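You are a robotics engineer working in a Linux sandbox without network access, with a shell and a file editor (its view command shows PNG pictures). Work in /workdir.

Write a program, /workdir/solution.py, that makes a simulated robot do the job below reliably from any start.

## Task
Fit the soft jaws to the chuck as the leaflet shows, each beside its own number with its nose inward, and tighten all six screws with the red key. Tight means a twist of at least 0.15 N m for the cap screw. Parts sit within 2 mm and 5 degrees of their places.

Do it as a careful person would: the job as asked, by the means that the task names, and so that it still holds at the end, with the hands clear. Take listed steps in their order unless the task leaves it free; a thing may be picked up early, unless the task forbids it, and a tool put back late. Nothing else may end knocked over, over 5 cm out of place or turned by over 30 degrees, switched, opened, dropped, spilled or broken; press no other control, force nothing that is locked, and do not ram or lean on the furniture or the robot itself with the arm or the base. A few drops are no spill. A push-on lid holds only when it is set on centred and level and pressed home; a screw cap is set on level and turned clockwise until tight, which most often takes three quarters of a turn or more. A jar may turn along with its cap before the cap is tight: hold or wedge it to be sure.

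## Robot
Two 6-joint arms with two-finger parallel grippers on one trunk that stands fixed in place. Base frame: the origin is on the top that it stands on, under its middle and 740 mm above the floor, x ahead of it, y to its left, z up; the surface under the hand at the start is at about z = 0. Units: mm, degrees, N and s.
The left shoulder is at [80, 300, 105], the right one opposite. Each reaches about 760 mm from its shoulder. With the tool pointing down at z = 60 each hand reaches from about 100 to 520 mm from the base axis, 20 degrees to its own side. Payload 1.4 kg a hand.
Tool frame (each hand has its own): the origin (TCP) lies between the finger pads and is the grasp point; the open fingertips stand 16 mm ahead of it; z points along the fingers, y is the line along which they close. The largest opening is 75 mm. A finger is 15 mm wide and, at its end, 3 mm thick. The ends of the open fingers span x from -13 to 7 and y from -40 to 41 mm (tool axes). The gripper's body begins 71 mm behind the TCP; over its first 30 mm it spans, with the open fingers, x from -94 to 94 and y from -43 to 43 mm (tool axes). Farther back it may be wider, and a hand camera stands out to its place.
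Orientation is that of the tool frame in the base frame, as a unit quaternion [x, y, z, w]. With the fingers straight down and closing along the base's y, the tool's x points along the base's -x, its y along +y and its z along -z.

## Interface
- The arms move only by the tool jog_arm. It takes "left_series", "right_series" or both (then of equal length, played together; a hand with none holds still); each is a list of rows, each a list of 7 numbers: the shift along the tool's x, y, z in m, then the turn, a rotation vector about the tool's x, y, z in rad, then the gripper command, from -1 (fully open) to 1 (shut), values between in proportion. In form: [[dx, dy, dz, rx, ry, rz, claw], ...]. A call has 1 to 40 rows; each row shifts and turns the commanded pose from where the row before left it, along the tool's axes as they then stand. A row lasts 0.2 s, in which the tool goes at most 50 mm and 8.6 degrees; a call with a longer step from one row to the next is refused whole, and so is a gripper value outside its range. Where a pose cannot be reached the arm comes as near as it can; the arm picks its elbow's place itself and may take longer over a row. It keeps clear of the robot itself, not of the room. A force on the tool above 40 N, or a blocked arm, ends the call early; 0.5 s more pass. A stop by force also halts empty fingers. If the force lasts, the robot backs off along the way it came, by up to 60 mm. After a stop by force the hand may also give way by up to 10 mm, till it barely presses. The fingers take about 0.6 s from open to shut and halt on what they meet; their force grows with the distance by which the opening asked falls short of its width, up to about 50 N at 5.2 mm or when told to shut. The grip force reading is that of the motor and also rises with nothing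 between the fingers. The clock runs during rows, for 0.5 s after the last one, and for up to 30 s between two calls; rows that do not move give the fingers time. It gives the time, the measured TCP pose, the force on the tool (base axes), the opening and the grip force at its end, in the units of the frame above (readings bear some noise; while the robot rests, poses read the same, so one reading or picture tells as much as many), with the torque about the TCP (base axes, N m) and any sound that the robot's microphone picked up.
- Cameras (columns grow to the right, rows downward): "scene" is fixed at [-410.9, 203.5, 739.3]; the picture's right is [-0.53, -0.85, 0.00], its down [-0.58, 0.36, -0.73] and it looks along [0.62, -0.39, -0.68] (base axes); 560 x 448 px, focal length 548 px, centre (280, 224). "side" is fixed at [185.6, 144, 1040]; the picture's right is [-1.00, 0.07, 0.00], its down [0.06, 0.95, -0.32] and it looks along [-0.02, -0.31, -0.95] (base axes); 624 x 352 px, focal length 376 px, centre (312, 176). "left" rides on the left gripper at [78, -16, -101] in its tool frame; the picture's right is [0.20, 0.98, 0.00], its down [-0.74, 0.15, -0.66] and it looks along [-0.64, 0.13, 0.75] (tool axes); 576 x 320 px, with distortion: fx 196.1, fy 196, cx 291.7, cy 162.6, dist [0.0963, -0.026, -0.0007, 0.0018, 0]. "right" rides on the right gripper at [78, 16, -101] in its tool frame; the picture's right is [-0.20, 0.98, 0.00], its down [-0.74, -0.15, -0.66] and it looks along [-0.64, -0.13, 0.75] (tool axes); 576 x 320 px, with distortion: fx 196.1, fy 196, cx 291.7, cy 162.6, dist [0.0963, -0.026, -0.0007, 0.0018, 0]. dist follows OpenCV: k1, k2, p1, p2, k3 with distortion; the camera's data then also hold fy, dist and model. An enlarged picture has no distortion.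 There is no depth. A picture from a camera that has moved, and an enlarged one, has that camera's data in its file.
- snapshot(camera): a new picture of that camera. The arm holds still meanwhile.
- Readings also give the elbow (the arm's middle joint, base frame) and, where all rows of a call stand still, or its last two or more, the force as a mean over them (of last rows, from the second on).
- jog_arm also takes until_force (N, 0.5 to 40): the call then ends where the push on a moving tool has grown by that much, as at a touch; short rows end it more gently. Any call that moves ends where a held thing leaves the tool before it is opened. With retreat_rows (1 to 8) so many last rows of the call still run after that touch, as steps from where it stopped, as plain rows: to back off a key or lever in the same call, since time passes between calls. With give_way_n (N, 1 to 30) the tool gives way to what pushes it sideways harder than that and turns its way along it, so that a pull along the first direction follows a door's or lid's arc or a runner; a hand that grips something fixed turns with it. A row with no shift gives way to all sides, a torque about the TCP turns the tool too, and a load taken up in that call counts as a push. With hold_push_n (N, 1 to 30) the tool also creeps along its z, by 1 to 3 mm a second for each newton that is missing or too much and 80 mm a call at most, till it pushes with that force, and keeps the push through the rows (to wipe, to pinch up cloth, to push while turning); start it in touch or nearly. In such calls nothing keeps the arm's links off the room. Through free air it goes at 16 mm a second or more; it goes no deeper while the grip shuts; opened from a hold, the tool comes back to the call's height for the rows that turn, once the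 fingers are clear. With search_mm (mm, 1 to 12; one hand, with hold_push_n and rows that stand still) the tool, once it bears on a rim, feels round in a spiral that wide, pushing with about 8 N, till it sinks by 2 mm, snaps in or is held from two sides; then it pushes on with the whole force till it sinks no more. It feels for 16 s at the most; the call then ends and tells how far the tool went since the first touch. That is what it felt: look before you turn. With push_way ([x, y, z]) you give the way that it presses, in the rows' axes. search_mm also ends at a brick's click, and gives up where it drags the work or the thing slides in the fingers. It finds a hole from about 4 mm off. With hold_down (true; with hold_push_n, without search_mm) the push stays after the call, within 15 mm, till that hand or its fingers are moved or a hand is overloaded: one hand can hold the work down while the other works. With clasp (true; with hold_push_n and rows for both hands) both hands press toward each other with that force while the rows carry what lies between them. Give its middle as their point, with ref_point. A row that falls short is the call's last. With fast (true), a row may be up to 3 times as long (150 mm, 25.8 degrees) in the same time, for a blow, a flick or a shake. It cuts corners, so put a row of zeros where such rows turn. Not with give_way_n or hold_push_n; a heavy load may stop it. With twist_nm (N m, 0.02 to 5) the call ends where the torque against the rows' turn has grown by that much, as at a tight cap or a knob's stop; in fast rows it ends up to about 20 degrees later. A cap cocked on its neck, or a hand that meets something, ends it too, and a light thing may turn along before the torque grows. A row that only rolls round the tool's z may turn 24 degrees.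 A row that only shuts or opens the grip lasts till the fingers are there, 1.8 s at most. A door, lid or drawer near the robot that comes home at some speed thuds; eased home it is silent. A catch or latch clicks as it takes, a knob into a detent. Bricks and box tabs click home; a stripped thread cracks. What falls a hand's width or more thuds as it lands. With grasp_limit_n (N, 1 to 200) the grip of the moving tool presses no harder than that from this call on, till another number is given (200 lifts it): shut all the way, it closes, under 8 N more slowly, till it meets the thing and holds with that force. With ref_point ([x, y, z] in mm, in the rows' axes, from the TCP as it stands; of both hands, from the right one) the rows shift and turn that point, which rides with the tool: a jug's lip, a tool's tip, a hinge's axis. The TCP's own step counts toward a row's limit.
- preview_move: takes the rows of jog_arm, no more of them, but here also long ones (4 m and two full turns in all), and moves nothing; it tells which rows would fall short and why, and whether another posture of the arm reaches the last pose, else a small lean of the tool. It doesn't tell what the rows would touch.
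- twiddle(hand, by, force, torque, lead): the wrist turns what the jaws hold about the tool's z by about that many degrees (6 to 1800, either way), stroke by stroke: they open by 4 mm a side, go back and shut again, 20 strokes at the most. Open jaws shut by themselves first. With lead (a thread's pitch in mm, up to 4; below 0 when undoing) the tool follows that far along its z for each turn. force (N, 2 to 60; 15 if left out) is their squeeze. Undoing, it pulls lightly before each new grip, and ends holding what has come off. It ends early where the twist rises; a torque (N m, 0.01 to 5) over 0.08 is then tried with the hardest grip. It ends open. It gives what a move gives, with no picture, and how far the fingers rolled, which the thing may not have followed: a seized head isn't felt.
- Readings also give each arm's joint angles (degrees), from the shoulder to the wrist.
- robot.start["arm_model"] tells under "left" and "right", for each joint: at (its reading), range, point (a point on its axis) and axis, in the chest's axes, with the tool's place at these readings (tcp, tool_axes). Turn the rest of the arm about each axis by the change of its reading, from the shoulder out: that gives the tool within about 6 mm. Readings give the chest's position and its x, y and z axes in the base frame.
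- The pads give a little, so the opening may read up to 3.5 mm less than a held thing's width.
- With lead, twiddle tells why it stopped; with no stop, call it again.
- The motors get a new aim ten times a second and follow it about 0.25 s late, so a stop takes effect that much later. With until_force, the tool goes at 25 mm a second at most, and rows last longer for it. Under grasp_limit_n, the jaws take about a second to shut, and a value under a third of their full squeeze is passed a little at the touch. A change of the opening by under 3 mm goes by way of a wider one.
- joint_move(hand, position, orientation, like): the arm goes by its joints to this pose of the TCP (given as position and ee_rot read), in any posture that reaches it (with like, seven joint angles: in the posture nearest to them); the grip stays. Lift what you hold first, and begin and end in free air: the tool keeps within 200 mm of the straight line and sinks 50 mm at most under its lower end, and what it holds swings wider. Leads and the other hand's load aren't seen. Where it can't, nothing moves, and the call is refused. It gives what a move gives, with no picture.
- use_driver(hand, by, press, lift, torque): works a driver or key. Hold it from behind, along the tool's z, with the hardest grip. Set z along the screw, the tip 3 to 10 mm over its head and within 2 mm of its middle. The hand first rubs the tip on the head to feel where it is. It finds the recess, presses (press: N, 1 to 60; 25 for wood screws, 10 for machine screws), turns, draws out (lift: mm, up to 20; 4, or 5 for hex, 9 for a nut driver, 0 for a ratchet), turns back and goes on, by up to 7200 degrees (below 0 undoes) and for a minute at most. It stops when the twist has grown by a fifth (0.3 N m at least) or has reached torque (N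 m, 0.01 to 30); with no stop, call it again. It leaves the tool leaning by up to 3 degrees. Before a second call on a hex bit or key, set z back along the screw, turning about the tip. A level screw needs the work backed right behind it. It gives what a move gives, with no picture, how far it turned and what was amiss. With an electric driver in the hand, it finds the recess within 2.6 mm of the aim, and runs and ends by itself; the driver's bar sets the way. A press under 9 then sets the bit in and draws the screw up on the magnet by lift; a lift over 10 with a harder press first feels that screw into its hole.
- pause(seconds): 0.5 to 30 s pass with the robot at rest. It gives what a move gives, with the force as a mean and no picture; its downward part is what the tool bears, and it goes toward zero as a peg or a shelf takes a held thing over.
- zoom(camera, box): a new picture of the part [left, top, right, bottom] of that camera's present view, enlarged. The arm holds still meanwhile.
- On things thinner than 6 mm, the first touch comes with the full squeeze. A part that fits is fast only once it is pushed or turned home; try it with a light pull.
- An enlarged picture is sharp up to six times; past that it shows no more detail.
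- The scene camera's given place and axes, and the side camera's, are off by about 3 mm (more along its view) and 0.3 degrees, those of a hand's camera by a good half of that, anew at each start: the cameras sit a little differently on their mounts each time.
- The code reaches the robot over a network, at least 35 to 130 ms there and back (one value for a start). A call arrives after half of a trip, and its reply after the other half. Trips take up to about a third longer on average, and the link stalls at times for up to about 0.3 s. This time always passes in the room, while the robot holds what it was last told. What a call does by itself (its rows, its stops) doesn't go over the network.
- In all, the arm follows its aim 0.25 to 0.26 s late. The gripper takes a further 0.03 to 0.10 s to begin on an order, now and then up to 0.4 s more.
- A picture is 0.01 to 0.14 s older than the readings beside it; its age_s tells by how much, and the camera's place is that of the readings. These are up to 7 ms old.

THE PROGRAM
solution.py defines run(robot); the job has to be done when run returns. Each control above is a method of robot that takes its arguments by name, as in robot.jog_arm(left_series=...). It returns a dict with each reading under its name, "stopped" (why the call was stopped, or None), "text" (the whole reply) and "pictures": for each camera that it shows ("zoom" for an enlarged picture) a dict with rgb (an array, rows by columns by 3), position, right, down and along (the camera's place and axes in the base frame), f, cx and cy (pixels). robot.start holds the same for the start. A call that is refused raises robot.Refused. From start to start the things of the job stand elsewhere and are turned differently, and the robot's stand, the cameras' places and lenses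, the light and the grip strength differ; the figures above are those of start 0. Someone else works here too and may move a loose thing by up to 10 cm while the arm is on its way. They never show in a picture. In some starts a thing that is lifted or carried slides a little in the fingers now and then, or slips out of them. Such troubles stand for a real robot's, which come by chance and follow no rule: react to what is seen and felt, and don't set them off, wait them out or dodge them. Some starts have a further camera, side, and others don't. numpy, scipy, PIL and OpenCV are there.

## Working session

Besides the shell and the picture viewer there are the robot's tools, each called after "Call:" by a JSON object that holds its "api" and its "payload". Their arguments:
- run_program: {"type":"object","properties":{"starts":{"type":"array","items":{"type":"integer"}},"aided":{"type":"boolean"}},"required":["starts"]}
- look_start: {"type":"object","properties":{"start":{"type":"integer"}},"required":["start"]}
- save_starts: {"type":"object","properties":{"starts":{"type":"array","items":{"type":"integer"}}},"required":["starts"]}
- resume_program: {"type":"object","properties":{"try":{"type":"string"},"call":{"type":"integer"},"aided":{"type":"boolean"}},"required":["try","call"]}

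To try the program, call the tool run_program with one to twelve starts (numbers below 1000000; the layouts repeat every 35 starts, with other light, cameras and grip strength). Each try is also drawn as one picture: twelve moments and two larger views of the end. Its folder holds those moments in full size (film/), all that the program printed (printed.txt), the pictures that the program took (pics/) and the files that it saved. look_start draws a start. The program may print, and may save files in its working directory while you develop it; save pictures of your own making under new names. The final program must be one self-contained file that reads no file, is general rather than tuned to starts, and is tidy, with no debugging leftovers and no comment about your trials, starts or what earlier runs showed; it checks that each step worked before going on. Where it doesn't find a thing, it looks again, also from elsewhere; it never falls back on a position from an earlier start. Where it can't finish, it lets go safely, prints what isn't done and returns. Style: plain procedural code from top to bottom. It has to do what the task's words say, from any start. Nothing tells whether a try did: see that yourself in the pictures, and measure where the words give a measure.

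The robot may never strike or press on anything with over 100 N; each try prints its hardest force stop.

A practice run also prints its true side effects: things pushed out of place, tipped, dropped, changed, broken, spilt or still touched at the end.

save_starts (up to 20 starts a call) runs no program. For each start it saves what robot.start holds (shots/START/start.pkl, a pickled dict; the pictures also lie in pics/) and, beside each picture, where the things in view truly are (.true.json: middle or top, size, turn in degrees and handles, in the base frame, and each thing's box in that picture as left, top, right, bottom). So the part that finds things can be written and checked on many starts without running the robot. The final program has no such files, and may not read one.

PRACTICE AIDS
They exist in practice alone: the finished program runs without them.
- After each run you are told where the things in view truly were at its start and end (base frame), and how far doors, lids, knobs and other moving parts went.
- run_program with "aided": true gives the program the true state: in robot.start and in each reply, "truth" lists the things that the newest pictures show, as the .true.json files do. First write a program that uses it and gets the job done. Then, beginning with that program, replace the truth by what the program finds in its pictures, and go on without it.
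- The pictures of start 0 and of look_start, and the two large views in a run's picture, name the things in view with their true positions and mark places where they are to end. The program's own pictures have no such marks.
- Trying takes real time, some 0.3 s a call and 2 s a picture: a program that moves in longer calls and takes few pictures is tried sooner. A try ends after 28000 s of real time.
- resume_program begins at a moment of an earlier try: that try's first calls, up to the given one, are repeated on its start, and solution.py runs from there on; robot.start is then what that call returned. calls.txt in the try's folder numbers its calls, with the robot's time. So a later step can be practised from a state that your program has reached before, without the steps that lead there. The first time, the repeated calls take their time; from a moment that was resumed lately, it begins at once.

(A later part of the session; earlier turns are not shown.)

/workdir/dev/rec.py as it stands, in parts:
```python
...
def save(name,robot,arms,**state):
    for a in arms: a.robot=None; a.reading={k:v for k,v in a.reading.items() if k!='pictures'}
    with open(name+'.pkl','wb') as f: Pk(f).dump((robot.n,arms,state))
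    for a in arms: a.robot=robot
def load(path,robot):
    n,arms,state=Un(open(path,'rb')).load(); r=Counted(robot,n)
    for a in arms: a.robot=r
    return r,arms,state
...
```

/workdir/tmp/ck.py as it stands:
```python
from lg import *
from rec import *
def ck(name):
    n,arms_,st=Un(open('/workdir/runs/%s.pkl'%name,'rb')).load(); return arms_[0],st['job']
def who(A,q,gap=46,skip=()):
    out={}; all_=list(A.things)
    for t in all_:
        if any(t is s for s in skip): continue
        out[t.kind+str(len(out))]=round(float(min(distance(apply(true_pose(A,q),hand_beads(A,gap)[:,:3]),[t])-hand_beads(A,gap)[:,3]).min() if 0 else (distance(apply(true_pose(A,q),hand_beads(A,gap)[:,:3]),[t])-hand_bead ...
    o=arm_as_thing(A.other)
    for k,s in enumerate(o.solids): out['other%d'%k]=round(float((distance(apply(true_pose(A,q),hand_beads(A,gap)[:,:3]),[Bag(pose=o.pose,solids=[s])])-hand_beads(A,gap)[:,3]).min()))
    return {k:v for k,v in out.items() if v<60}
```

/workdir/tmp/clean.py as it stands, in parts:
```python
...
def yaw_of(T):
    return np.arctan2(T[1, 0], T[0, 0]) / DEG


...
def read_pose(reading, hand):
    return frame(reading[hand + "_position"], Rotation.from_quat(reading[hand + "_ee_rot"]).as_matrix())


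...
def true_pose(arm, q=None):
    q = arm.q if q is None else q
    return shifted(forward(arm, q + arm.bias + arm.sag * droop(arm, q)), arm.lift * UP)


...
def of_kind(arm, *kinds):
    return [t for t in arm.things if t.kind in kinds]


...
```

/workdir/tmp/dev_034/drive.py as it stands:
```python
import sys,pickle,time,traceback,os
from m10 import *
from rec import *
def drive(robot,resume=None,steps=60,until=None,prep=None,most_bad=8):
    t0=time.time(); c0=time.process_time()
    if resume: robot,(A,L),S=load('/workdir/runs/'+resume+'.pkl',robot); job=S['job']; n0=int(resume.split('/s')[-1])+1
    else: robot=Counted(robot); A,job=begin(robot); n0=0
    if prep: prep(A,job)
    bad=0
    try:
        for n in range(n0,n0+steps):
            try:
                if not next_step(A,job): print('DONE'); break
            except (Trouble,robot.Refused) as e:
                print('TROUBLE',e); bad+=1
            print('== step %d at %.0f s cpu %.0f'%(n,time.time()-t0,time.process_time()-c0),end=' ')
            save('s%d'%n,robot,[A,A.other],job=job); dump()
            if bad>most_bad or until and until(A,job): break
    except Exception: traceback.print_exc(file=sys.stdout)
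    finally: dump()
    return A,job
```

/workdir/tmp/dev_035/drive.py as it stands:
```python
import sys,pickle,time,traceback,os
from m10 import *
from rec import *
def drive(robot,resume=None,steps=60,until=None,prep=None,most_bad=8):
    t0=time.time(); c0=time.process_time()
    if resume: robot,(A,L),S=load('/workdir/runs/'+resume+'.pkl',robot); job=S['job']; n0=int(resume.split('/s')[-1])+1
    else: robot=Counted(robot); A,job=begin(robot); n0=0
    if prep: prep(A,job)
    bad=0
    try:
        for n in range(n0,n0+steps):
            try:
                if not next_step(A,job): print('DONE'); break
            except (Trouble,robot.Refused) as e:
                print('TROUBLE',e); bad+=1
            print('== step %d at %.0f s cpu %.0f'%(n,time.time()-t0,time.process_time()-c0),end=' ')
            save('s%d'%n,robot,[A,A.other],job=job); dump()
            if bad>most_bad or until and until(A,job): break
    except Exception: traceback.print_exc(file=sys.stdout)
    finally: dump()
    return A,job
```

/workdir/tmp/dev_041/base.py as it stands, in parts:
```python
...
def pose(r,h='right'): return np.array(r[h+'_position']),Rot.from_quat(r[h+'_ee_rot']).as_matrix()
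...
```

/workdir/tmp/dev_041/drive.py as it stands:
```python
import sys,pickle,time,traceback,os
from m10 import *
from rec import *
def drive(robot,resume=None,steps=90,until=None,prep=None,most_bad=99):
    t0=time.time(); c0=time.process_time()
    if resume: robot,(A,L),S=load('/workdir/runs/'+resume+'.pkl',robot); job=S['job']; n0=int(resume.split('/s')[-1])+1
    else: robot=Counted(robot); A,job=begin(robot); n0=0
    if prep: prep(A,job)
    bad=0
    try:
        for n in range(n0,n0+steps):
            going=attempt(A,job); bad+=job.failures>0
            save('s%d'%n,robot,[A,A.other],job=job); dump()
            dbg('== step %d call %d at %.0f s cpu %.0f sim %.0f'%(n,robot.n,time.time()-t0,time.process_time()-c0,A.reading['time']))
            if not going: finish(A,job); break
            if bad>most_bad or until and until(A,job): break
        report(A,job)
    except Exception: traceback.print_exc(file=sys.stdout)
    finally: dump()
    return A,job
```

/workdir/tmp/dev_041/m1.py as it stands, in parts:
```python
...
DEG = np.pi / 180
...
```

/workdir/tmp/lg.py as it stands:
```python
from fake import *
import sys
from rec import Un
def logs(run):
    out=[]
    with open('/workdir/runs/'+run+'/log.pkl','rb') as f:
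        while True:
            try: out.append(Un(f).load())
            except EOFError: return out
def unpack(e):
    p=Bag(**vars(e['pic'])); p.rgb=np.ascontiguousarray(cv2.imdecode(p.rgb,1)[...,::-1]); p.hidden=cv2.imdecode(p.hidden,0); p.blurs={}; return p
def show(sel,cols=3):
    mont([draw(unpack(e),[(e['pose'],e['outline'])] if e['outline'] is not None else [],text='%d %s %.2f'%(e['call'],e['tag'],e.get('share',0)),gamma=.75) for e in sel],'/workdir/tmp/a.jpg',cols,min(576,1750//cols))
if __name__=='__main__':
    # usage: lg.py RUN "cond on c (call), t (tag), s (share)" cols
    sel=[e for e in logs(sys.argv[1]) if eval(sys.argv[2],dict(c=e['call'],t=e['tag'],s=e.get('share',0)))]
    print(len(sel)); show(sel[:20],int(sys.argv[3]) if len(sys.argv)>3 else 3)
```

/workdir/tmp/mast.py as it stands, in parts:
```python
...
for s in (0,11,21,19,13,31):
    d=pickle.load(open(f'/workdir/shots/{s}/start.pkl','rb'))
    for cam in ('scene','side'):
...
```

View /workdir/tmp/a.jpg

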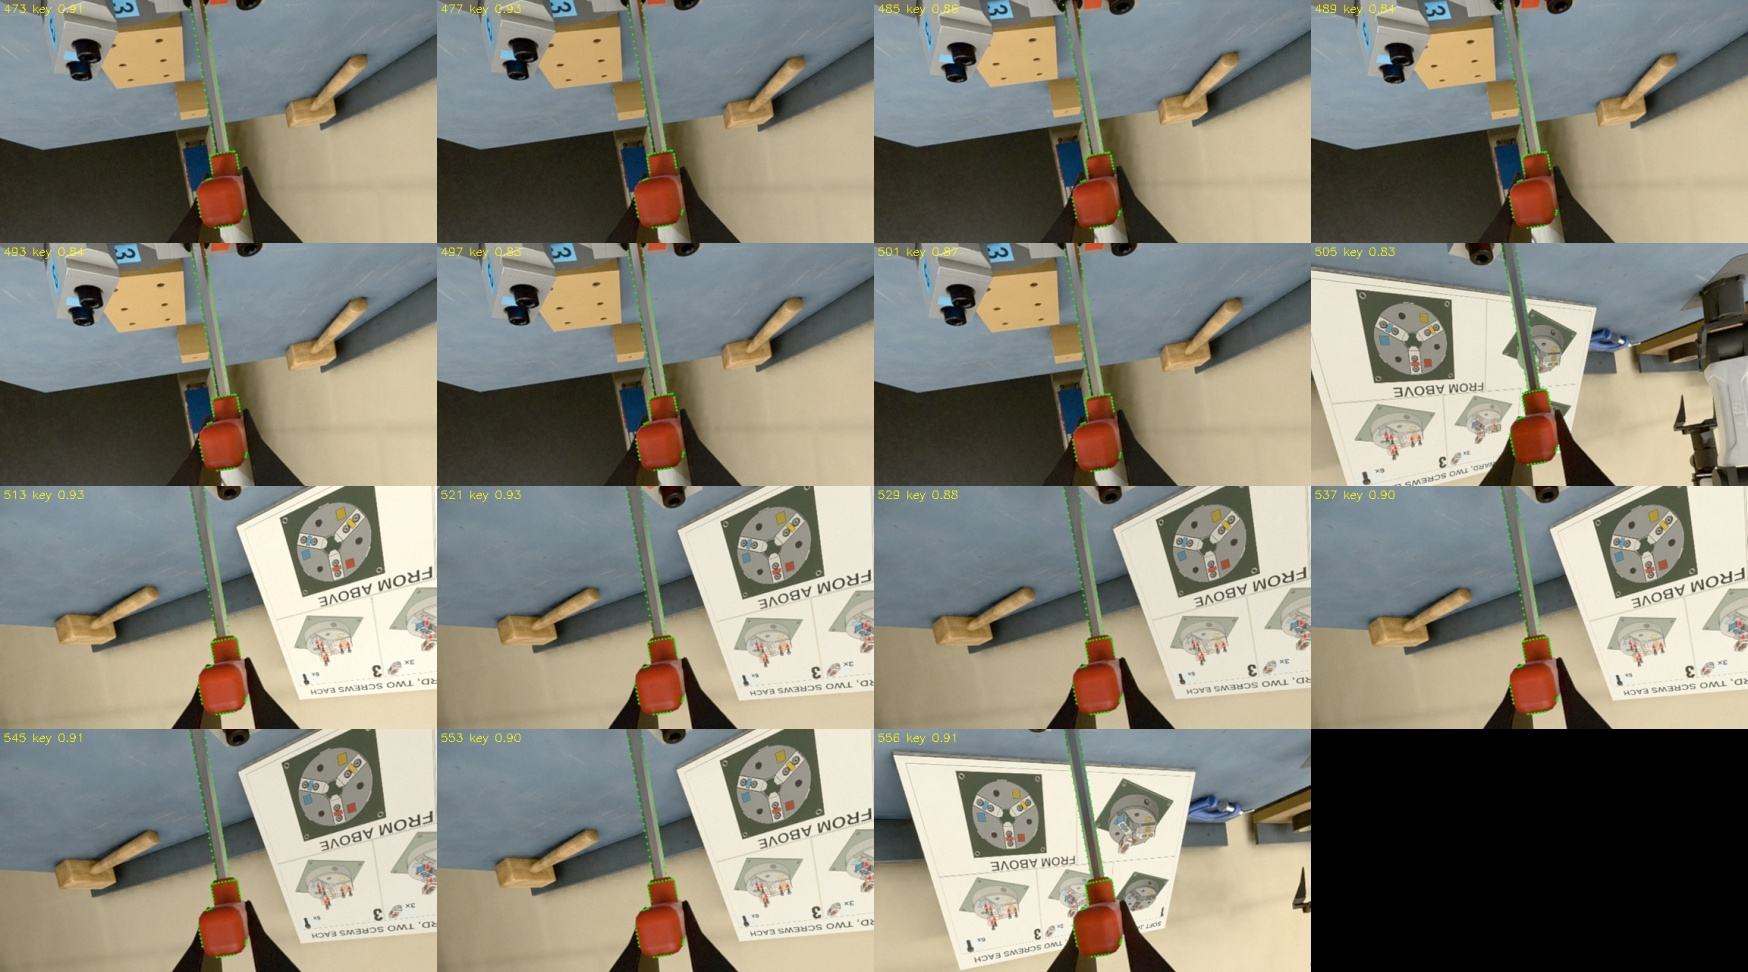

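```bash
cd /workdir/tmp; cat ../dev/dbg.py | head -40; cat > e1.py <<'E'
from lg import *
import json,glob
ims=[]
for s in range(35):
    st=pickle.load(open(f'/workdir/shots/{s}/start.pkl','rb')); p=st['pictures']['scene']
    ims.append(cv2.putText(np.ascontiguousarray(cv2.resize(p['rgb'][60:400,60:500],(264,204))),'%d %s'%(s,'side' if 'side' in st['pictures'] else ''),(3,14),0,.5,(255,255,0),1))
    if s<12: print(s,np.round(p['position']),np.round(p['along'],2),p['f'])
rows=[np.hstack(ims[k*7:k*7+7]) for k in range(5)]
cv2.imwrite('a.jpg',np.vstack(rows)[...,::-1])
E
python e1.py
```

```text
import sys; sys.path.insert(0,'/workdir/tmp')
from m2 import *
from mont import mont
import pickle
np.set_printoptions(precision=2,suppress=True,linewidth=200)
def draw(pic,items=(),s=1,text='',hid=True,gamma=1):
    im=cv2.resize(pic.rgb[...,::-1],None,fx=s,fy=s,interpolation=cv2.INTER_CUBIC)
    if gamma!=1: im=(255*(im/255.)**gamma).astype('u1')
    if hid:
        cs,_=cv2.findContours(cv2.resize(pic.hidden,None,fx=s,fy=s,interpolation=cv2.INTER_NEAREST),cv2.RETR_LIST,cv2.CHAIN_APPROX_SIMPLE); cv2.drawContours(im,cs,-1,(255,0,255),1)
    for k,(T,M) in enumerate(items):
        for a in lay_outline(pic,T,M)[2]: cv2.circle(im,(int(((a[0]+.5)*s-.5)*16),int(((a[1]+.5)*s-.5)*16)),12,[(0,255,0),(0,255,255),(255,255,0),(0,128,255)][k%4],-1,cv2.LINE_AA,4)
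    if text: cv2.putText(im,text,(4,16),0,0.5,(0,255,255),1)
    return im
def bundle(views,maker,par,free,rounds=4,reaches=(5,2.5,2.5),spread=(20,)*6,weak=1.2):
    par=dict(par)
    def get(p,v,pic):
        M=maker(**p,**(v[2] if len(v)>2 else {})); return M(inverse(inverse(pic.pose)@v[1])[:3,3]) if callable(M) else M
    priors=[v[1].copy() for v in views]
    for rd in range(rounds):
        H=np.eye(len(free))*1; b=np.zeros(len(free)); gg=[]
        for v,pr in zip(views,priors):
            f=fit(v[0],pr,maker(**par,**(v[2] if len(v)>2 else {})),spread,start=v[1],reaches=reaches,weak=weak); T=v[1]=f.pose; gg.append(f.share)
            if not f.found: continue
            Js=[];Jp=[];R=[];Wt=[]
            for pic,P,q,n,w,idx in f.found:
                M=get(par,v,pic); Ms=[get({**par,k:par[k]+.01},v,pic) for k in free]
                r,J=edge_slopes(pic,T,M[idx,:3],q,n)
                Jp.append(J); Js.append(np.array([((m[idx,:3]-M[idx,:3])*J[:,:3]).sum(1)/.01 for m in Ms]).T); R.append(r); Wt.append(w/(1+(r/1.5)**2)**2)
            Js,Jp,R,Wt=np.vstack(Js),np.vstack(Jp),np.concatenate(R),np.concatenate(Wt)
            tr=np.diag(1/np.r_[spread[:3],np.array(spread[3:])*DEG]**2)
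            A=np.linalg.inv(Jp.T@(Jp*Wt[:,None])+tr); B=Js.T@(Jp*Wt[:,None])
            H+=Js.T@(Js*Wt[:,None])-B@A@B.T; b+=Js.T@(Wt*R)-B@A@(Jp.T@(Wt*R)-tr@between(pr,T))
        for k,x in zip(free,np.linalg.solve(H,b)): par[k]+=x
    print('share',np.array(gg),{k:round(float(par[k]),2) for k in free})
    print('sd',np.sqrt(np.diag(np.linalg.inv(H))).round(2))
    return par
0 [-411.  204.  739.] [ 0.62 -0.39 -0.68] 548.5
1 [-412. -194.  737.] [ 0.78 -0.01 -0.62] 461.0
2 [-331.  218.  736.] [ 0.59 -0.46 -0.67] 591.4
3 [ 286. -950.  901.] [ 0.03  0.67 -0.74] 615.4
4 [  762. -1076.   971.] [-0.36  0.65 -0.67] 615.4
5 [ 700. -819.  826.] [-0.38  0.56 -0.74] 507.8
6 [-297.  363.  633.] [ 0.62 -0.57 -0.55] 615.4
7 [  387. -1387.   860.] [ 0.03  0.85 -0.53] 615.4
8 [-328.  166.  742.] [ 0.67 -0.38 -0.64] 604.5
9 [-342.  213.  777.] [ 0.58 -0.41 -0.71] 545.0
10 [  200. -1196.   927.] [ 0.07  0.76 -0.64] 615.4
11 [-1085.   -88.  1180.] [ 0.77 -0.01 -0.64] 615.4
```

View /workdir/tmp/a.jpg

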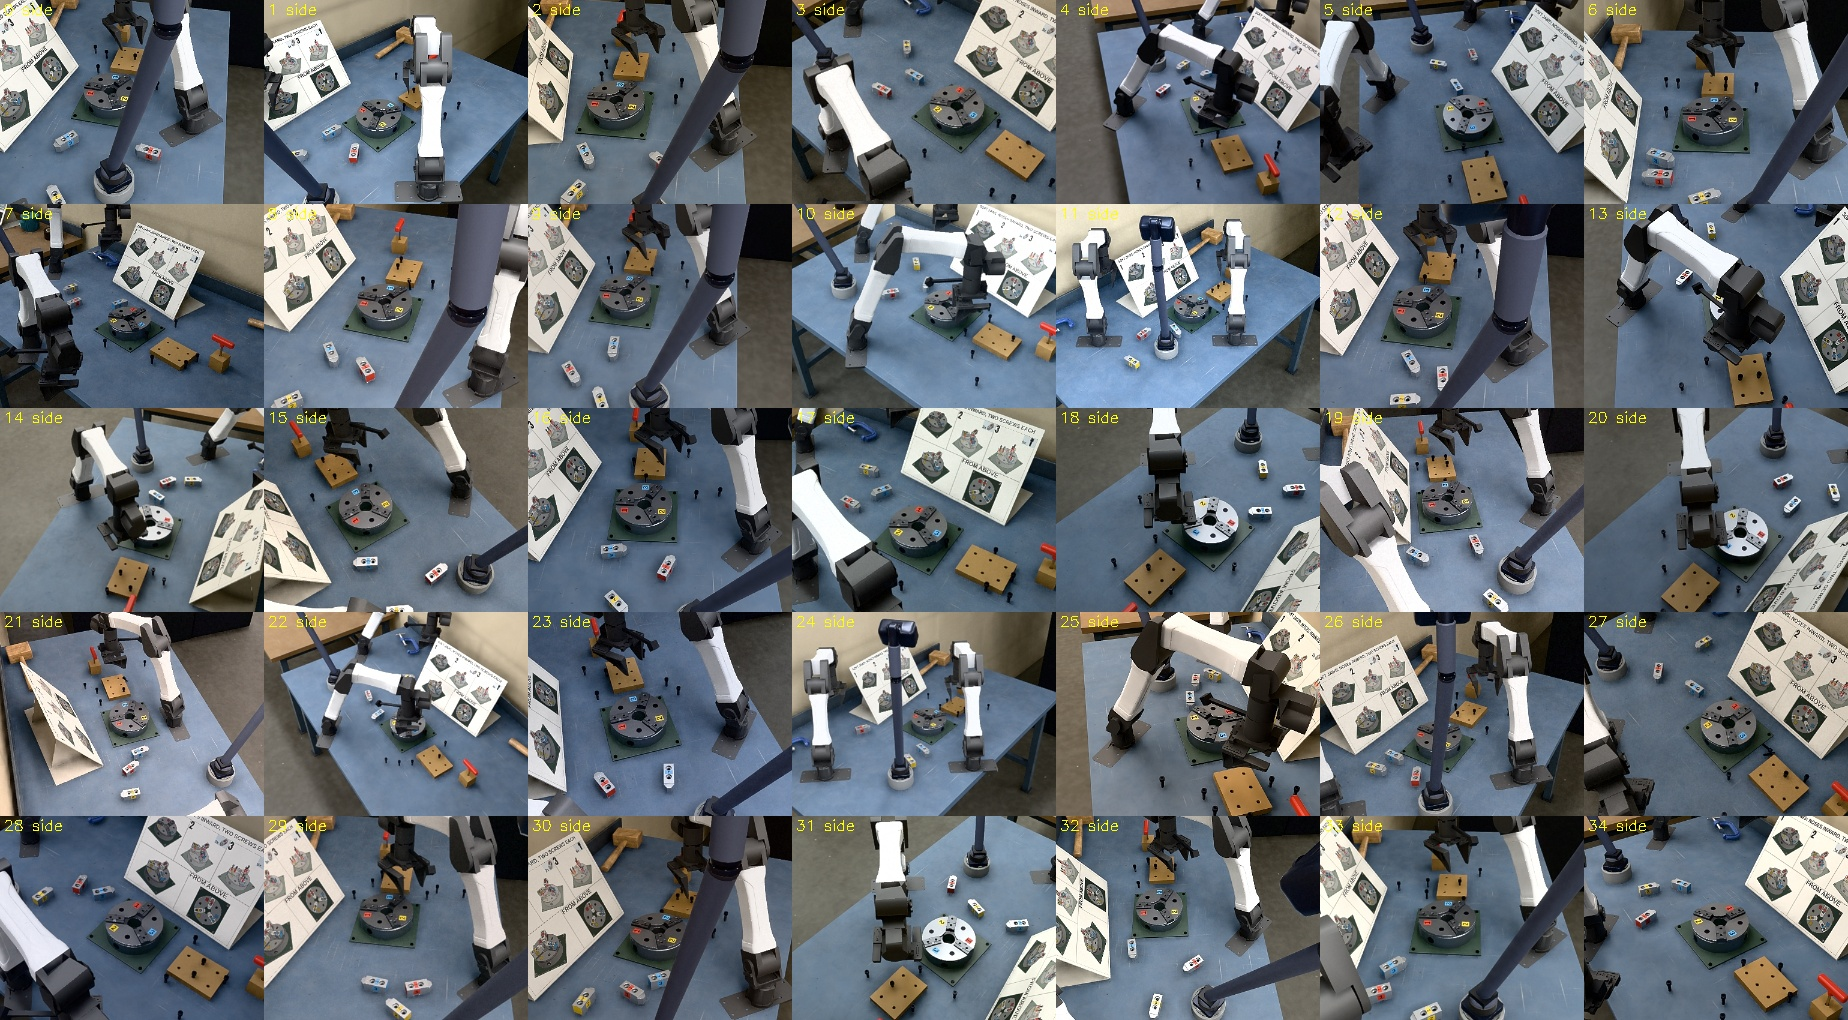

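```bash
cd /workdir/runs; awk '/^key hover/{p=1} p' 042_start91/dbg.txt | grep -v "crept\|lookout\|key?\|in hand" | cut -c1-110 | head -70; python - <<'E'
import sys; sys.path.insert(0,'/workdir/tmp')
from ck import *
for r in ('042_start91/s12','042_start106/s15','042_start78/s14','042_start70/s3'):
    A,job=ck(r); L=A.other
    print(r,job.chuck.pose[:3,3],'left',true_pose(L)[:3,3],L.q/DEG,len(L.samples),[(t.kind,t.pose[:2,3].round(),round(yaw_of(t.pose))) for t in of_kind(A,'leaflet','key')])
E
```

```text
key hover 0.0 55.0 0.9894736842105263 94 [-4.36  3.2   1.5  -0.12 -0.63 -0.02] [1.33 0.18 0.27 0.11 0.26 0.18]
grasp key 17.3 50.2
plan strokes 120 -24.30621582883617
plan strokes 70 -22.59984855359953
TROUBLE there is no room to turn the key
== step 11 call 389 at 523 s cpu 34 sim 512
plan strokes 120 -21.174518034998272
plan strokes 70 -21.151659485527347
TROUBLE there is no room to turn the key
== step 12 call 389 at 523 s cpu 34 sim 512
plan strokes 120 -14.56210023295418
plan strokes 70 -14.537459818062345
TROUBLE there is no room to turn the key
== step 13 call 389 at 523 s cpu 34 sim 512
plan strokes 120 -15.120638558072159
plan strokes 70 -15.096069645615813
TROUBLE there is no room to turn the key
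== step 14 call 389 at 523 s cpu 34 sim 512
plan strokes 120 0.6555774047101965
touch [-3.83 -0.5  -2.95] [0. 0. 0.]
   entry 0 False [-2.37 -0.15 -4.6 ] -34
      hold [0.  1.6 0.6] 1.7
   stroke 86 [ 0.58  4.45 -0.78] 6.2 1 0.07 False
   entry 0 False [-1.79  0.77 -4.52] 0
   stroke 206 [ 2.39  5.82 -0.22] 5.7 0 0.06 False
   entry 0 False [-1.39  0.54 -4.4 ] 0
   stroke 326 [ 2.34  5.58 -0.27] 5.2 1 0.03 False
   entry 0 False [-1.08  0.28 -4.1 ] 0
   stroke 446 [ 2.28  5.74 -0.58] 4.9 0 0.04 False
   entry 0 False [-0.16  0.3  -4.55] 0
   stroke 566 [ 2.37  5.66 -0.  ] 4.4 0 0.06 False
   entry 0 False [-0.57 -0.21 -4.19] 0
   stroke 687 [ 2.54  6.23 -0.35] 4.0 0 0.03 False
      hold [ 0.7  0.1 -0.3] 0.8
grasp key 17.3 50.6
   entry 0 False [ 0.69 -0.71  2.31] 0
   entry 1 False [ 2.16  2.57 -1.54] -66
TROUBLE the key can't be brought there
== step 15 call 442 at 633 s cpu 35 sim 643
plan strokes 120 4.954955336632935
touch [-5.7  -0.44 -2.88] [-1.7  -1.41  0.  ]
   entry 0 False [-1.4  -0.79 -4.5 ] 0
      hold [-0.3  0.3 -0. ] 0.5
   stroke 120 [ 0.64  5.13 -0.97] 6.2 0 0.0 False
      hold [ 0.4 -0.5 -0.2] 0.7
grasp key 17.3 50.5
   entry 0 False [ 0.8  -0.56 -0.58] 0
   entry 1 False [-0.88  0.52 -4.62] 0
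   stroke 240 [ 2.03  5.21 -0.34] 5.7 0 0.01 False
      hold [ 0.5  0.4 -0.3] 0.7
grasp key 17.3 49.9
   entry 0 False [-0.4   1.37 -4.01] 0
   stroke 360 [ 3.33  4.98 -0.39] 5.4 0 0.07 False
   entry 0 False [-1.11  0.58 -4.27] 0
   stroke 481 [ 3.06  5.7  -0.26] 4.9 0 -0.01 False
   entry 0 False [-0.63  0.16 -4.5 ] 0
   stroke 601 [ 3.06  6.62 -0.43] 4.5 0 0.01 False
      hold [ 0.6  0.5 -0. ] 0.7
grasp key 17.3 50.3
   entry 0 False [-0.53 -0.25 -4.39] 0
   stroke 721 [ 2.38  6.74 -0.32] 4.0 0 0.01 False
   entry 0 False [-0.15  0.33 -4.12] 0
   stroke 841 [ 2.71  6.66 -0.53] 3.7 1 0.0 False
   entry 0 False [ 2.33 -0.93  3.08] 0
   entry 1 False [-2.34  1.35 -1.57] -66
   entry 2 True [-2.13  2.34 -1.16] -66
   entry 3 False [-0.21  3.69 -1.24] -66
   entry 4 True [-0.45  5.27 -1.31] -66
   entry 5 False [-2.89 -1.56 -1.26] -66
   entry 6 True [-3.41 -0.89 -1.31] -66
042_start91/s12 [ 236.54 -350.96   55.5 ] left [ 20.9 526.9 194.6] [99.66 -9.59 96.49 79.72 -0.2  -0.2 ] 0 [('leaflet', array([ 527., -379.]), -82), ('key', array([ 290., -716.]), -90)]
042_start106/s15 [ 356.16 -144.22   55.5 ] left [ 20.6 524.1 194.9] [ 99.85 -10.13  96.82  79.93  -0.15  -0.02] 0 [('leaflet', array([522., 208.]), -40), ('key', array([ 650., -363.]), -45)]
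042_start78/s14 [ 412.5 -216.9   55.5] left [ 22.6 524.6 194.1] [ 99.62 -10.05  96.96  79.81   0.23   0.04] 0 [('leaflet', array([687., -41.]), -52), ('key', array([ 708., -437.]), -45)]
042_start70/s3 [ 259.55 -141.49   55.5 ] left [ 21.  524.1 193.1] [ 99.76 -10.29  97.42  79.48  -0.17  -0.11] 0 [('leaflet', array([435., 101.]), -55), ('key', array([ 547., -357.]), -44)]
```

```bash
cd /workdir/runs; for r in 036 037 038 039 040; do echo "--- $r"; grep -c stroke ${r}_start46/dbg.txt; grep "key hover\|grasp key\|crept\|TROUBLE" ${r}_start46/dbg.txt | cut -c1-100 | head -14 | tr '\n' ';'; echo; done; head -30 ../tmp/k4.py; cat ../dev/x1.py | head -90
```

```text
--- 036

--- 037
11
key hover 0.0 55.0 0.9607843137254902 98 [ 4.76  3.39 -5.27 -0.91  0.52 -0.39] [1.22 0.18 0.25 0.12 ;grasp key 17.3 55.0;
--- 038
0
key hover 0.0 55.0 0.9469026548672567 107 [ 5.22  3.13 -4.97 -0.72  0.04 -0.48] [1.22 0.19 0.22 0.12;grasp key 17.2 55.0;
--- 039
0
key hover 0.0 55.0 0.9655172413793104 112 [ 4.39  3.83 -5.14 -0.9   0.48 -0.25] [1.14 0.17 0.23 0.11;grasp key 17.3 54.8;
--- 040
15
key hover 0.0 55.0 0.9655172413793104 112 [ 4.39  3.83 -5.14 -0.9   0.48 -0.25] [1.14 0.17 0.23 0.11;grasp key 17.3 55.0;      crept [ 1.39 -0.44 -0.29];      crept [-0.42 -0.4  -0.36];      crept [-1.27 -0.38 -0.68];      crept [-1.85 -0.42 -1.01];      crept [-2.57 -0.44 -1.3 ];      crept [-3.25 -0.43 -1.57];      crept [-3.92 -0.38 -1.88];grasp key 17.3 55.6;      crept [-1.42 -0.48 -1.67];      crept [-2.04 -0.49 -1.98];      crept [-2.85 -0.24 -2.18];grasp key 17.2 55.2;
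from ck import *
import time
A,job=ck('035_start62/s8')
loose=[s for s in of_kind(A,'screw') if not s.placed]
for s in loose: s.berth=-4
for nojaw in (0,1):
 if nojaw: A.things[:]=[t for t in A.things if not getattr(t,'placed',0)]
 for s in loose:
  for askew in (0,15,-15,30,-30,40,-40):
    best=(-99,)
    for angle in list(range(60,141,10))+list(range(-140,-59,10)):
        hold=head_hold(angle,askew); tools=s.pose@frame(R=spin(2,np.arange(0,360,7.5)*DEG))@hold
        sp,fr=rate_stack(A,tools,(0,40),24,[s],-4); m=np.minimum(sp,fr); k=np.argmax(m)
        if m[k]>best[0]: best=(round(m[k],1),angle,round(sp[k]),round(fr[k]),tools[k,2,1].round(2),(joints_for(A,tools[k])/DEG).round())
    print(nojaw,askew,best)
from drive import *
def measure(arm,ref,tag):
    key=arm.held; key.pose=true_pose(arm)@ref[-1]
    pic=prepare(look(arm,box=ref[1]),None)
    f=locate(pic,key,[key.pose],3,(5,5,5,3,5,1),False)
    g=inverse(true_pose(arm))@f.pose; ref[-1]=g
    H=frame((-20,0,99))
    F=np.array(arm.reading['right_ft_force'])
    dbg('%-8s'%tag,'%.2f'%f.share,'handle',between(ref[0]@H,g@H)/D6,'tip',between(ref[0],g)[:3])
    return g
def begin_hole(arm,hole):
    top = hole.jaw.pose @ frame((0, 0, 30))
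    nose, place = apply(top, (27, 0, 0)), apply(top, (hole.x, 0, 0))
    start=bearing_of(arm,place)+59; end=start-120
    travel(arm, flat(*nose + 22 * UP, start-10) @ inverse(arm.grip))
    check_key(arm)
    steer(arm, [station(nose + z * UP, start, push) for z, push in ((15, 0), (10, 0), (6, 0), (3, 1), (1, 4), (0, 9), (0, 9))])
    level = tip_of(arm)[2]
    steer(arm, straight(arm, level + 13, start) + [station([*(nose + (place - nose) * s)[:2], level + 13], start) for s in (.25, .5, .75, 1)])
    return np.r_[place[:2], level + PROUD],start,end,level
def exp(robot):
    robot,(A,L),S=load('/workdir/runs/035_start46/s13.pkl',robot); job=S['job']
    try:
        job.home=take_key(A,of_kind(A,'key')[0])
        head,start,end,level=begin_hole(A,job.holes[2])
        box=zoom_box(A.size,lens_pixels(A,apply(inverse(true_pose(A)@A.mount),corners(A.held,held_pose(A)))),8)
        ref=[A.grip,box,A.grip]; ref[0]=measure(A,ref,'first'); measure(A,ref,'again')
        find_socket(A,head,start,False)
        head=tip_of(A)+SOCKET*UP
        yaw=start
        for name,kw in [('ahead',{})]*3+[('side',dict(way=start+90))]*3+[('base',dict(way=start+120,push=7,back=1.5,over=2.5))]*3+[('back',dict(way=start+180,push=7,back=1.5,over=2.5))]*2:
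            measure(A,ref,'entered')
            first,before=held_yaw(A,yaw),tip_of(A)
            stop=steer(A,swing(before,first,end,7.5,12),twist_nm=.25)
            dbg('stroke',tip_of(A)-before,held_yaw(A,end)-end,A.q/DEG,A.reading['right_ft_force'],stop)
            measure(A,ref,'turned')
            steer(A,straight(A,head[2]+5,held_yaw(A,end)))
            measure(A,ref,'lifted')
            head[2]-=.42
            drag_in(A,head,yaw,(),**kw)
            miss=tip_of(A)-head
            dbg('entry',name,spin(2,-yaw*DEG)@miss,A.reading['right_ft_force'])
            if miss[2]>-2.5:
                measure(A,ref,'missed'); find_socket(A,head,yaw,True)
            head+=(tip_of(A)+SOCKET*UP-head)*[.6,.6,.3]
    except Exception: traceback.print_exc(file=sys.stdout)
    finally: dump()
def phases(A,ref,head,yaw,push=9,back=2,over=4,lean=8,way=None):
    arm=A; way=yaw if way is None else way; along = polar(1, way)
    steer(arm, straight(arm, head[2] + 5, held_yaw(arm, yaw)) + swing(head + 5 * UP, held_yaw(arm, yaw), yaw, 8)
          + [station(head - back * along + z * UP, yaw, 0, s * lean * along) for z, s in ((5, .5), (4, 1), (3, 1))])
    heed(arm, .5); measure(A,ref,'above')
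    cone = [station(head + polar(2, way + a), yaw, push, polar(s, way + a)) for a, s in zip(range(0, 480, 60), np.linspace(lean - 1, 0, 8))]
    steer(arm, [station(head + x * along, yaw, p, lean * along) for x, p in ((-back, 3), (-back, push), (0, push), (over / 2, push), (over, push), (over, push))])
    measure(A,ref,'dragged'); dbg('     ',spin(2,-yaw*DEG)@(tip_of(A)-head),A.reading['right_ft_force'])
    steer(arm,cone); measure(A,ref,'coned'); dbg('     ',spin(2,-yaw*DEG)@(tip_of(A)-head),A.reading['right_ft_force'])
    steer(arm,rock(head, yaw)); measure(A,ref,'rocked'); dbg('     ',spin(2,-yaw*DEG)@(tip_of(A)-head),A.reading['right_ft_force'])
def exp2(robot):
    robot,(A,L),S=load('/workdir/runs/035_start46/s13.pkl',robot); job=S['job']
    try:
      for where,h in (((0,0,-6),2),((-3,0,-1),4)):
        job.home=take_key(A,of_kind(A,'key')[0],where)
        head,start,end,level=begin_hole(A,job.holes[h])
        box=zoom_box(A.size,lens_pixels(A,apply(inverse(true_pose(A)@A.mount),corners(A.held,held_pose(A)))),8)
        ref=[A.grip,box,A.grip]; ref[0]=measure(A,ref,'first')
        find_socket(A,head,start,False)
        head=tip_of(A)+SOCKET*UP
        yaw=start
        for k in range(3 if h==2 else 7):
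            first,before=held_yaw(A,yaw),tip_of(A)
            stop=steer(A,swing(before,first,end,7.5,12),twist_nm=.25)
            head[2]-=.42
            if h==2: phases(A,ref,head,yaw)
            else: drag_in(A,head,yaw,()); measure(A,ref,'entered')
            miss=tip_of(A)-head
            dbg('entry',spin(2,-yaw*DEG)@miss)
            if miss[2]>-2.5: find_socket(A,head,yaw,True)
            head+=(tip_of(A)+SOCKET*UP-head)*[.6,.6,.6]
        steer(A,straight(A,level+20,held_yaw(A,yaw)))
        put_key(A,job.home)
    except Exception: traceback.print_exc(file=sys.stdout)
    finally: dump()grep: 036_start46/dbg.txt: No such file or directory
grep: 036_start46/dbg.txt: No such file or directory
```

```bash
cd /workdir/runs; for r in 038 039; do echo "--- $r"; cut -c1-130 ${r}_start46/dbg.txt | head -60; done
```

```text
--- 038
key hover 0.0 55.0 0.9469026548672567 107 [ 5.22  3.13 -4.97 -0.72  0.04 -0.48] [1.22 0.19 0.22 0.12 0.4  0.13]
grasp key 17.2 55.0
in hand 0.86 73 [ 0.87 -1.01 -1.52 -1.67  2.87  0.62] [0.67 0.15 0.17 0.18 0.7  0.44] gap 17.2
in hand 0.6 51 [ 3.46 -0.22 -0.14 -0.79  1.13  0.77] [1.25 0.21 0.2  0.21 0.77 0.58] gap 17.2
first    0.73 handle [ 5.19 -1.83  0.58  1.3   1.38  0.28] tip [2.8  0.51 0.16]
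   entry 0 0 [-1.89  0.21 -0.42] -67
   entry 0 2.5 [1.3  2.42 0.83] -66
   entry 0 -2.5 [-2.18 -1.77 -3.67] -66
      hold [-1.9  1.5  0.1] 2.5
above    0.82 handle [14.17 -1.57  1.38  1.62  4.97  1.04] tip [5.49 1.53 0.07]
dragged  0.82 handle [18.45 -2.27  1.74  1.6   5.63  1.94] tip [8.59 1.02 0.3 ]
      [-0.    0.93 -0.57] [2.4, -0.1, 4.8]
coned    0.80 handle [24.19 -3.1   2.61  1.77  7.18  2.52] tip [11.59  0.58  0.95]
      [-0.22  0.14 -0.63] [1.6, 0.9, 3.2]
rocked   0.81 handle [26.75 -3.95  3.02  2.07  8.09  3.89] tip [12.47  0.54  1.28]
      [ 0.42  0.67 -0.79] [0.2, -0.5, 4.5]
entry [ 0.42  0.67 -0.79]
   entry 0 0 [ 0.23  0.73 -0.65] 0
   entry 0 0 [-0.46  1.94 -0.27] -66
   entry 1 2 [ 0.03  2.76 -0.64] -66
   entry 1 -2 [ 0.85 -1.12 -1.53] -66
   entry 2 0 [ 1.06 -0.92 -1.4 ] -66
--- 039
key hover 0.0 55.0 0.9655172413793104 112 [ 4.39  3.83 -5.14 -0.9   0.48 -0.25] [1.14 0.17 0.23 0.11 0.24 0.12]
grasp key 17.3 54.8
in hand 0.87 74 [-0.14 -1.42 -1.92 -1.01  2.96  0.08] [0.72 0.15 0.21 0.15 0.72 0.37] gap 17.3
in hand 0.82 70 [ 1.18  0.01  0.04  0.02  0.26 -0.35] [0.8  0.15 0.24 0.17 0.88 0.42] gap 17.2
first    0.85 handle [ 2.5  -0.07  0.07  0.13  0.38 -0.23] tip [ 1.84  0.08 -0.06]
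   entry 0 0 [-2.17  2.2  -0.92] -66
   entry 0 2.5 [1.92 2.55 0.71] -66
   entry 0 -2.5 [-2.39  1.64 -4.38] -66
      hold [-2.   1.3 -0. ] 2.4
above    0.88 handle [ 0.27 -0.16 -0.26  0.63  2.13  0.31] tip [-3.42  1.03 -0.93]
dragged  0.88 handle [ 0.14 -0.11 -0.21  0.6   2.31  0.36] tip [-3.87  1.04 -0.93]
      [ 0.46 -1.46 -3.84] [1.8, 0.4, 1.6]
coned    0.90 handle [ 0.59 -0.22 -0.35  0.59  1.79  0.42] tip [-2.52  0.95 -0.92]
      [-0.41 -1.17 -4.68] [1.5, 2.1, -0.1]
rocked   0.86 handle [-0.03 -0.12 -0.48  0.57  1.16  0.21] tip [-2.04  0.93 -0.86]
      [-0.67 -1.23 -4.84] [-2.1, 0.8, 0.1]
entry [-0.67 -1.23 -4.84]
above    0.92 handle [-0.23 -0.11 -0.59  0.62  2.28  0.39] tip [-4.18  1.09 -1.3 ]
dragged  0.87 handle [-0.66 -0.03 -0.63  0.59  1.97  0.27] tip [-4.08  1.08 -1.26]
      [ 2.03 -0.52 -2.42] [0.8, 0.2, 1.6]
coned    0.89 handle [-0.14 -0.16 -0.7   0.61  1.83  0.37] tip [-3.32  1.01 -1.28]
      [ 0.58 -0.44 -3.96] [1.2, 2.1, 1.5]
rocked   0.87 handle [-1.06 -0.01 -0.86  0.56  1.02  0.05] tip [-2.83  0.99 -1.2 ]
      [ 0.82 -0.84 -4.27] [-1.7, 0.4, 0.3]
entry [ 0.82 -0.84 -4.27]
above    0.93 handle [-0.9  -0.06 -0.91  0.7   2.69  0.26] tip [-5.56  1.24 -1.73]
dragged  0.88 handle [-0.88 -0.05 -0.87  0.66  2.62  0.35] tip [-5.43  1.2  -1.68]
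      [ 1.75 -0.54 -2.31] [0.7, -0.1, 0.4]
coned    0.89 handle [-1.42  0.01 -1.16  0.53  1.22  0.19] tip [-3.54  1.   -1.56]
      [ 0.8  -0.03 -3.59] [1.4, 2.4, 1.6]
rocked   0.87 handle [-1.75  0.06 -1.2   0.52  0.93  0.08] tip [-3.35  0.98 -1.5 ]
      [ 1.1  -0.29 -3.86] [-1.9, 1.1, 0.3]
entry [ 1.1  -0.29 -3.86]
in hand 0.9 74 [-3.8   1.36 -1.64  0.8   2.7   0.13] [0.7  0.15 0.2  0.15 0.73 0.36] gap 17.2
   feel 0 [ 0.66  0.21 -1.44]
   feel 1 [ 0.49  0.95 -0.77]
   feel 2 [ 0.27 -0.32 -2.07]
   feel 3 [5.85 2.3  4.23]
   feel 4 [-0.25  2.62  4.72]
   feel 5 [ 2.   -3.91  3.35]
   feel 6 [4.16 4.37 4.37]
   feel 7 [-1.05 -0.99  3.96]
   feel 8 [ 7.94 -2.88  4.41]
   feel 9 [0.86 4.93 4.44]
   feel 10 [ 2.1  -6.04  4.24]
   feel 11 [9.57 3.24 4.74]
```

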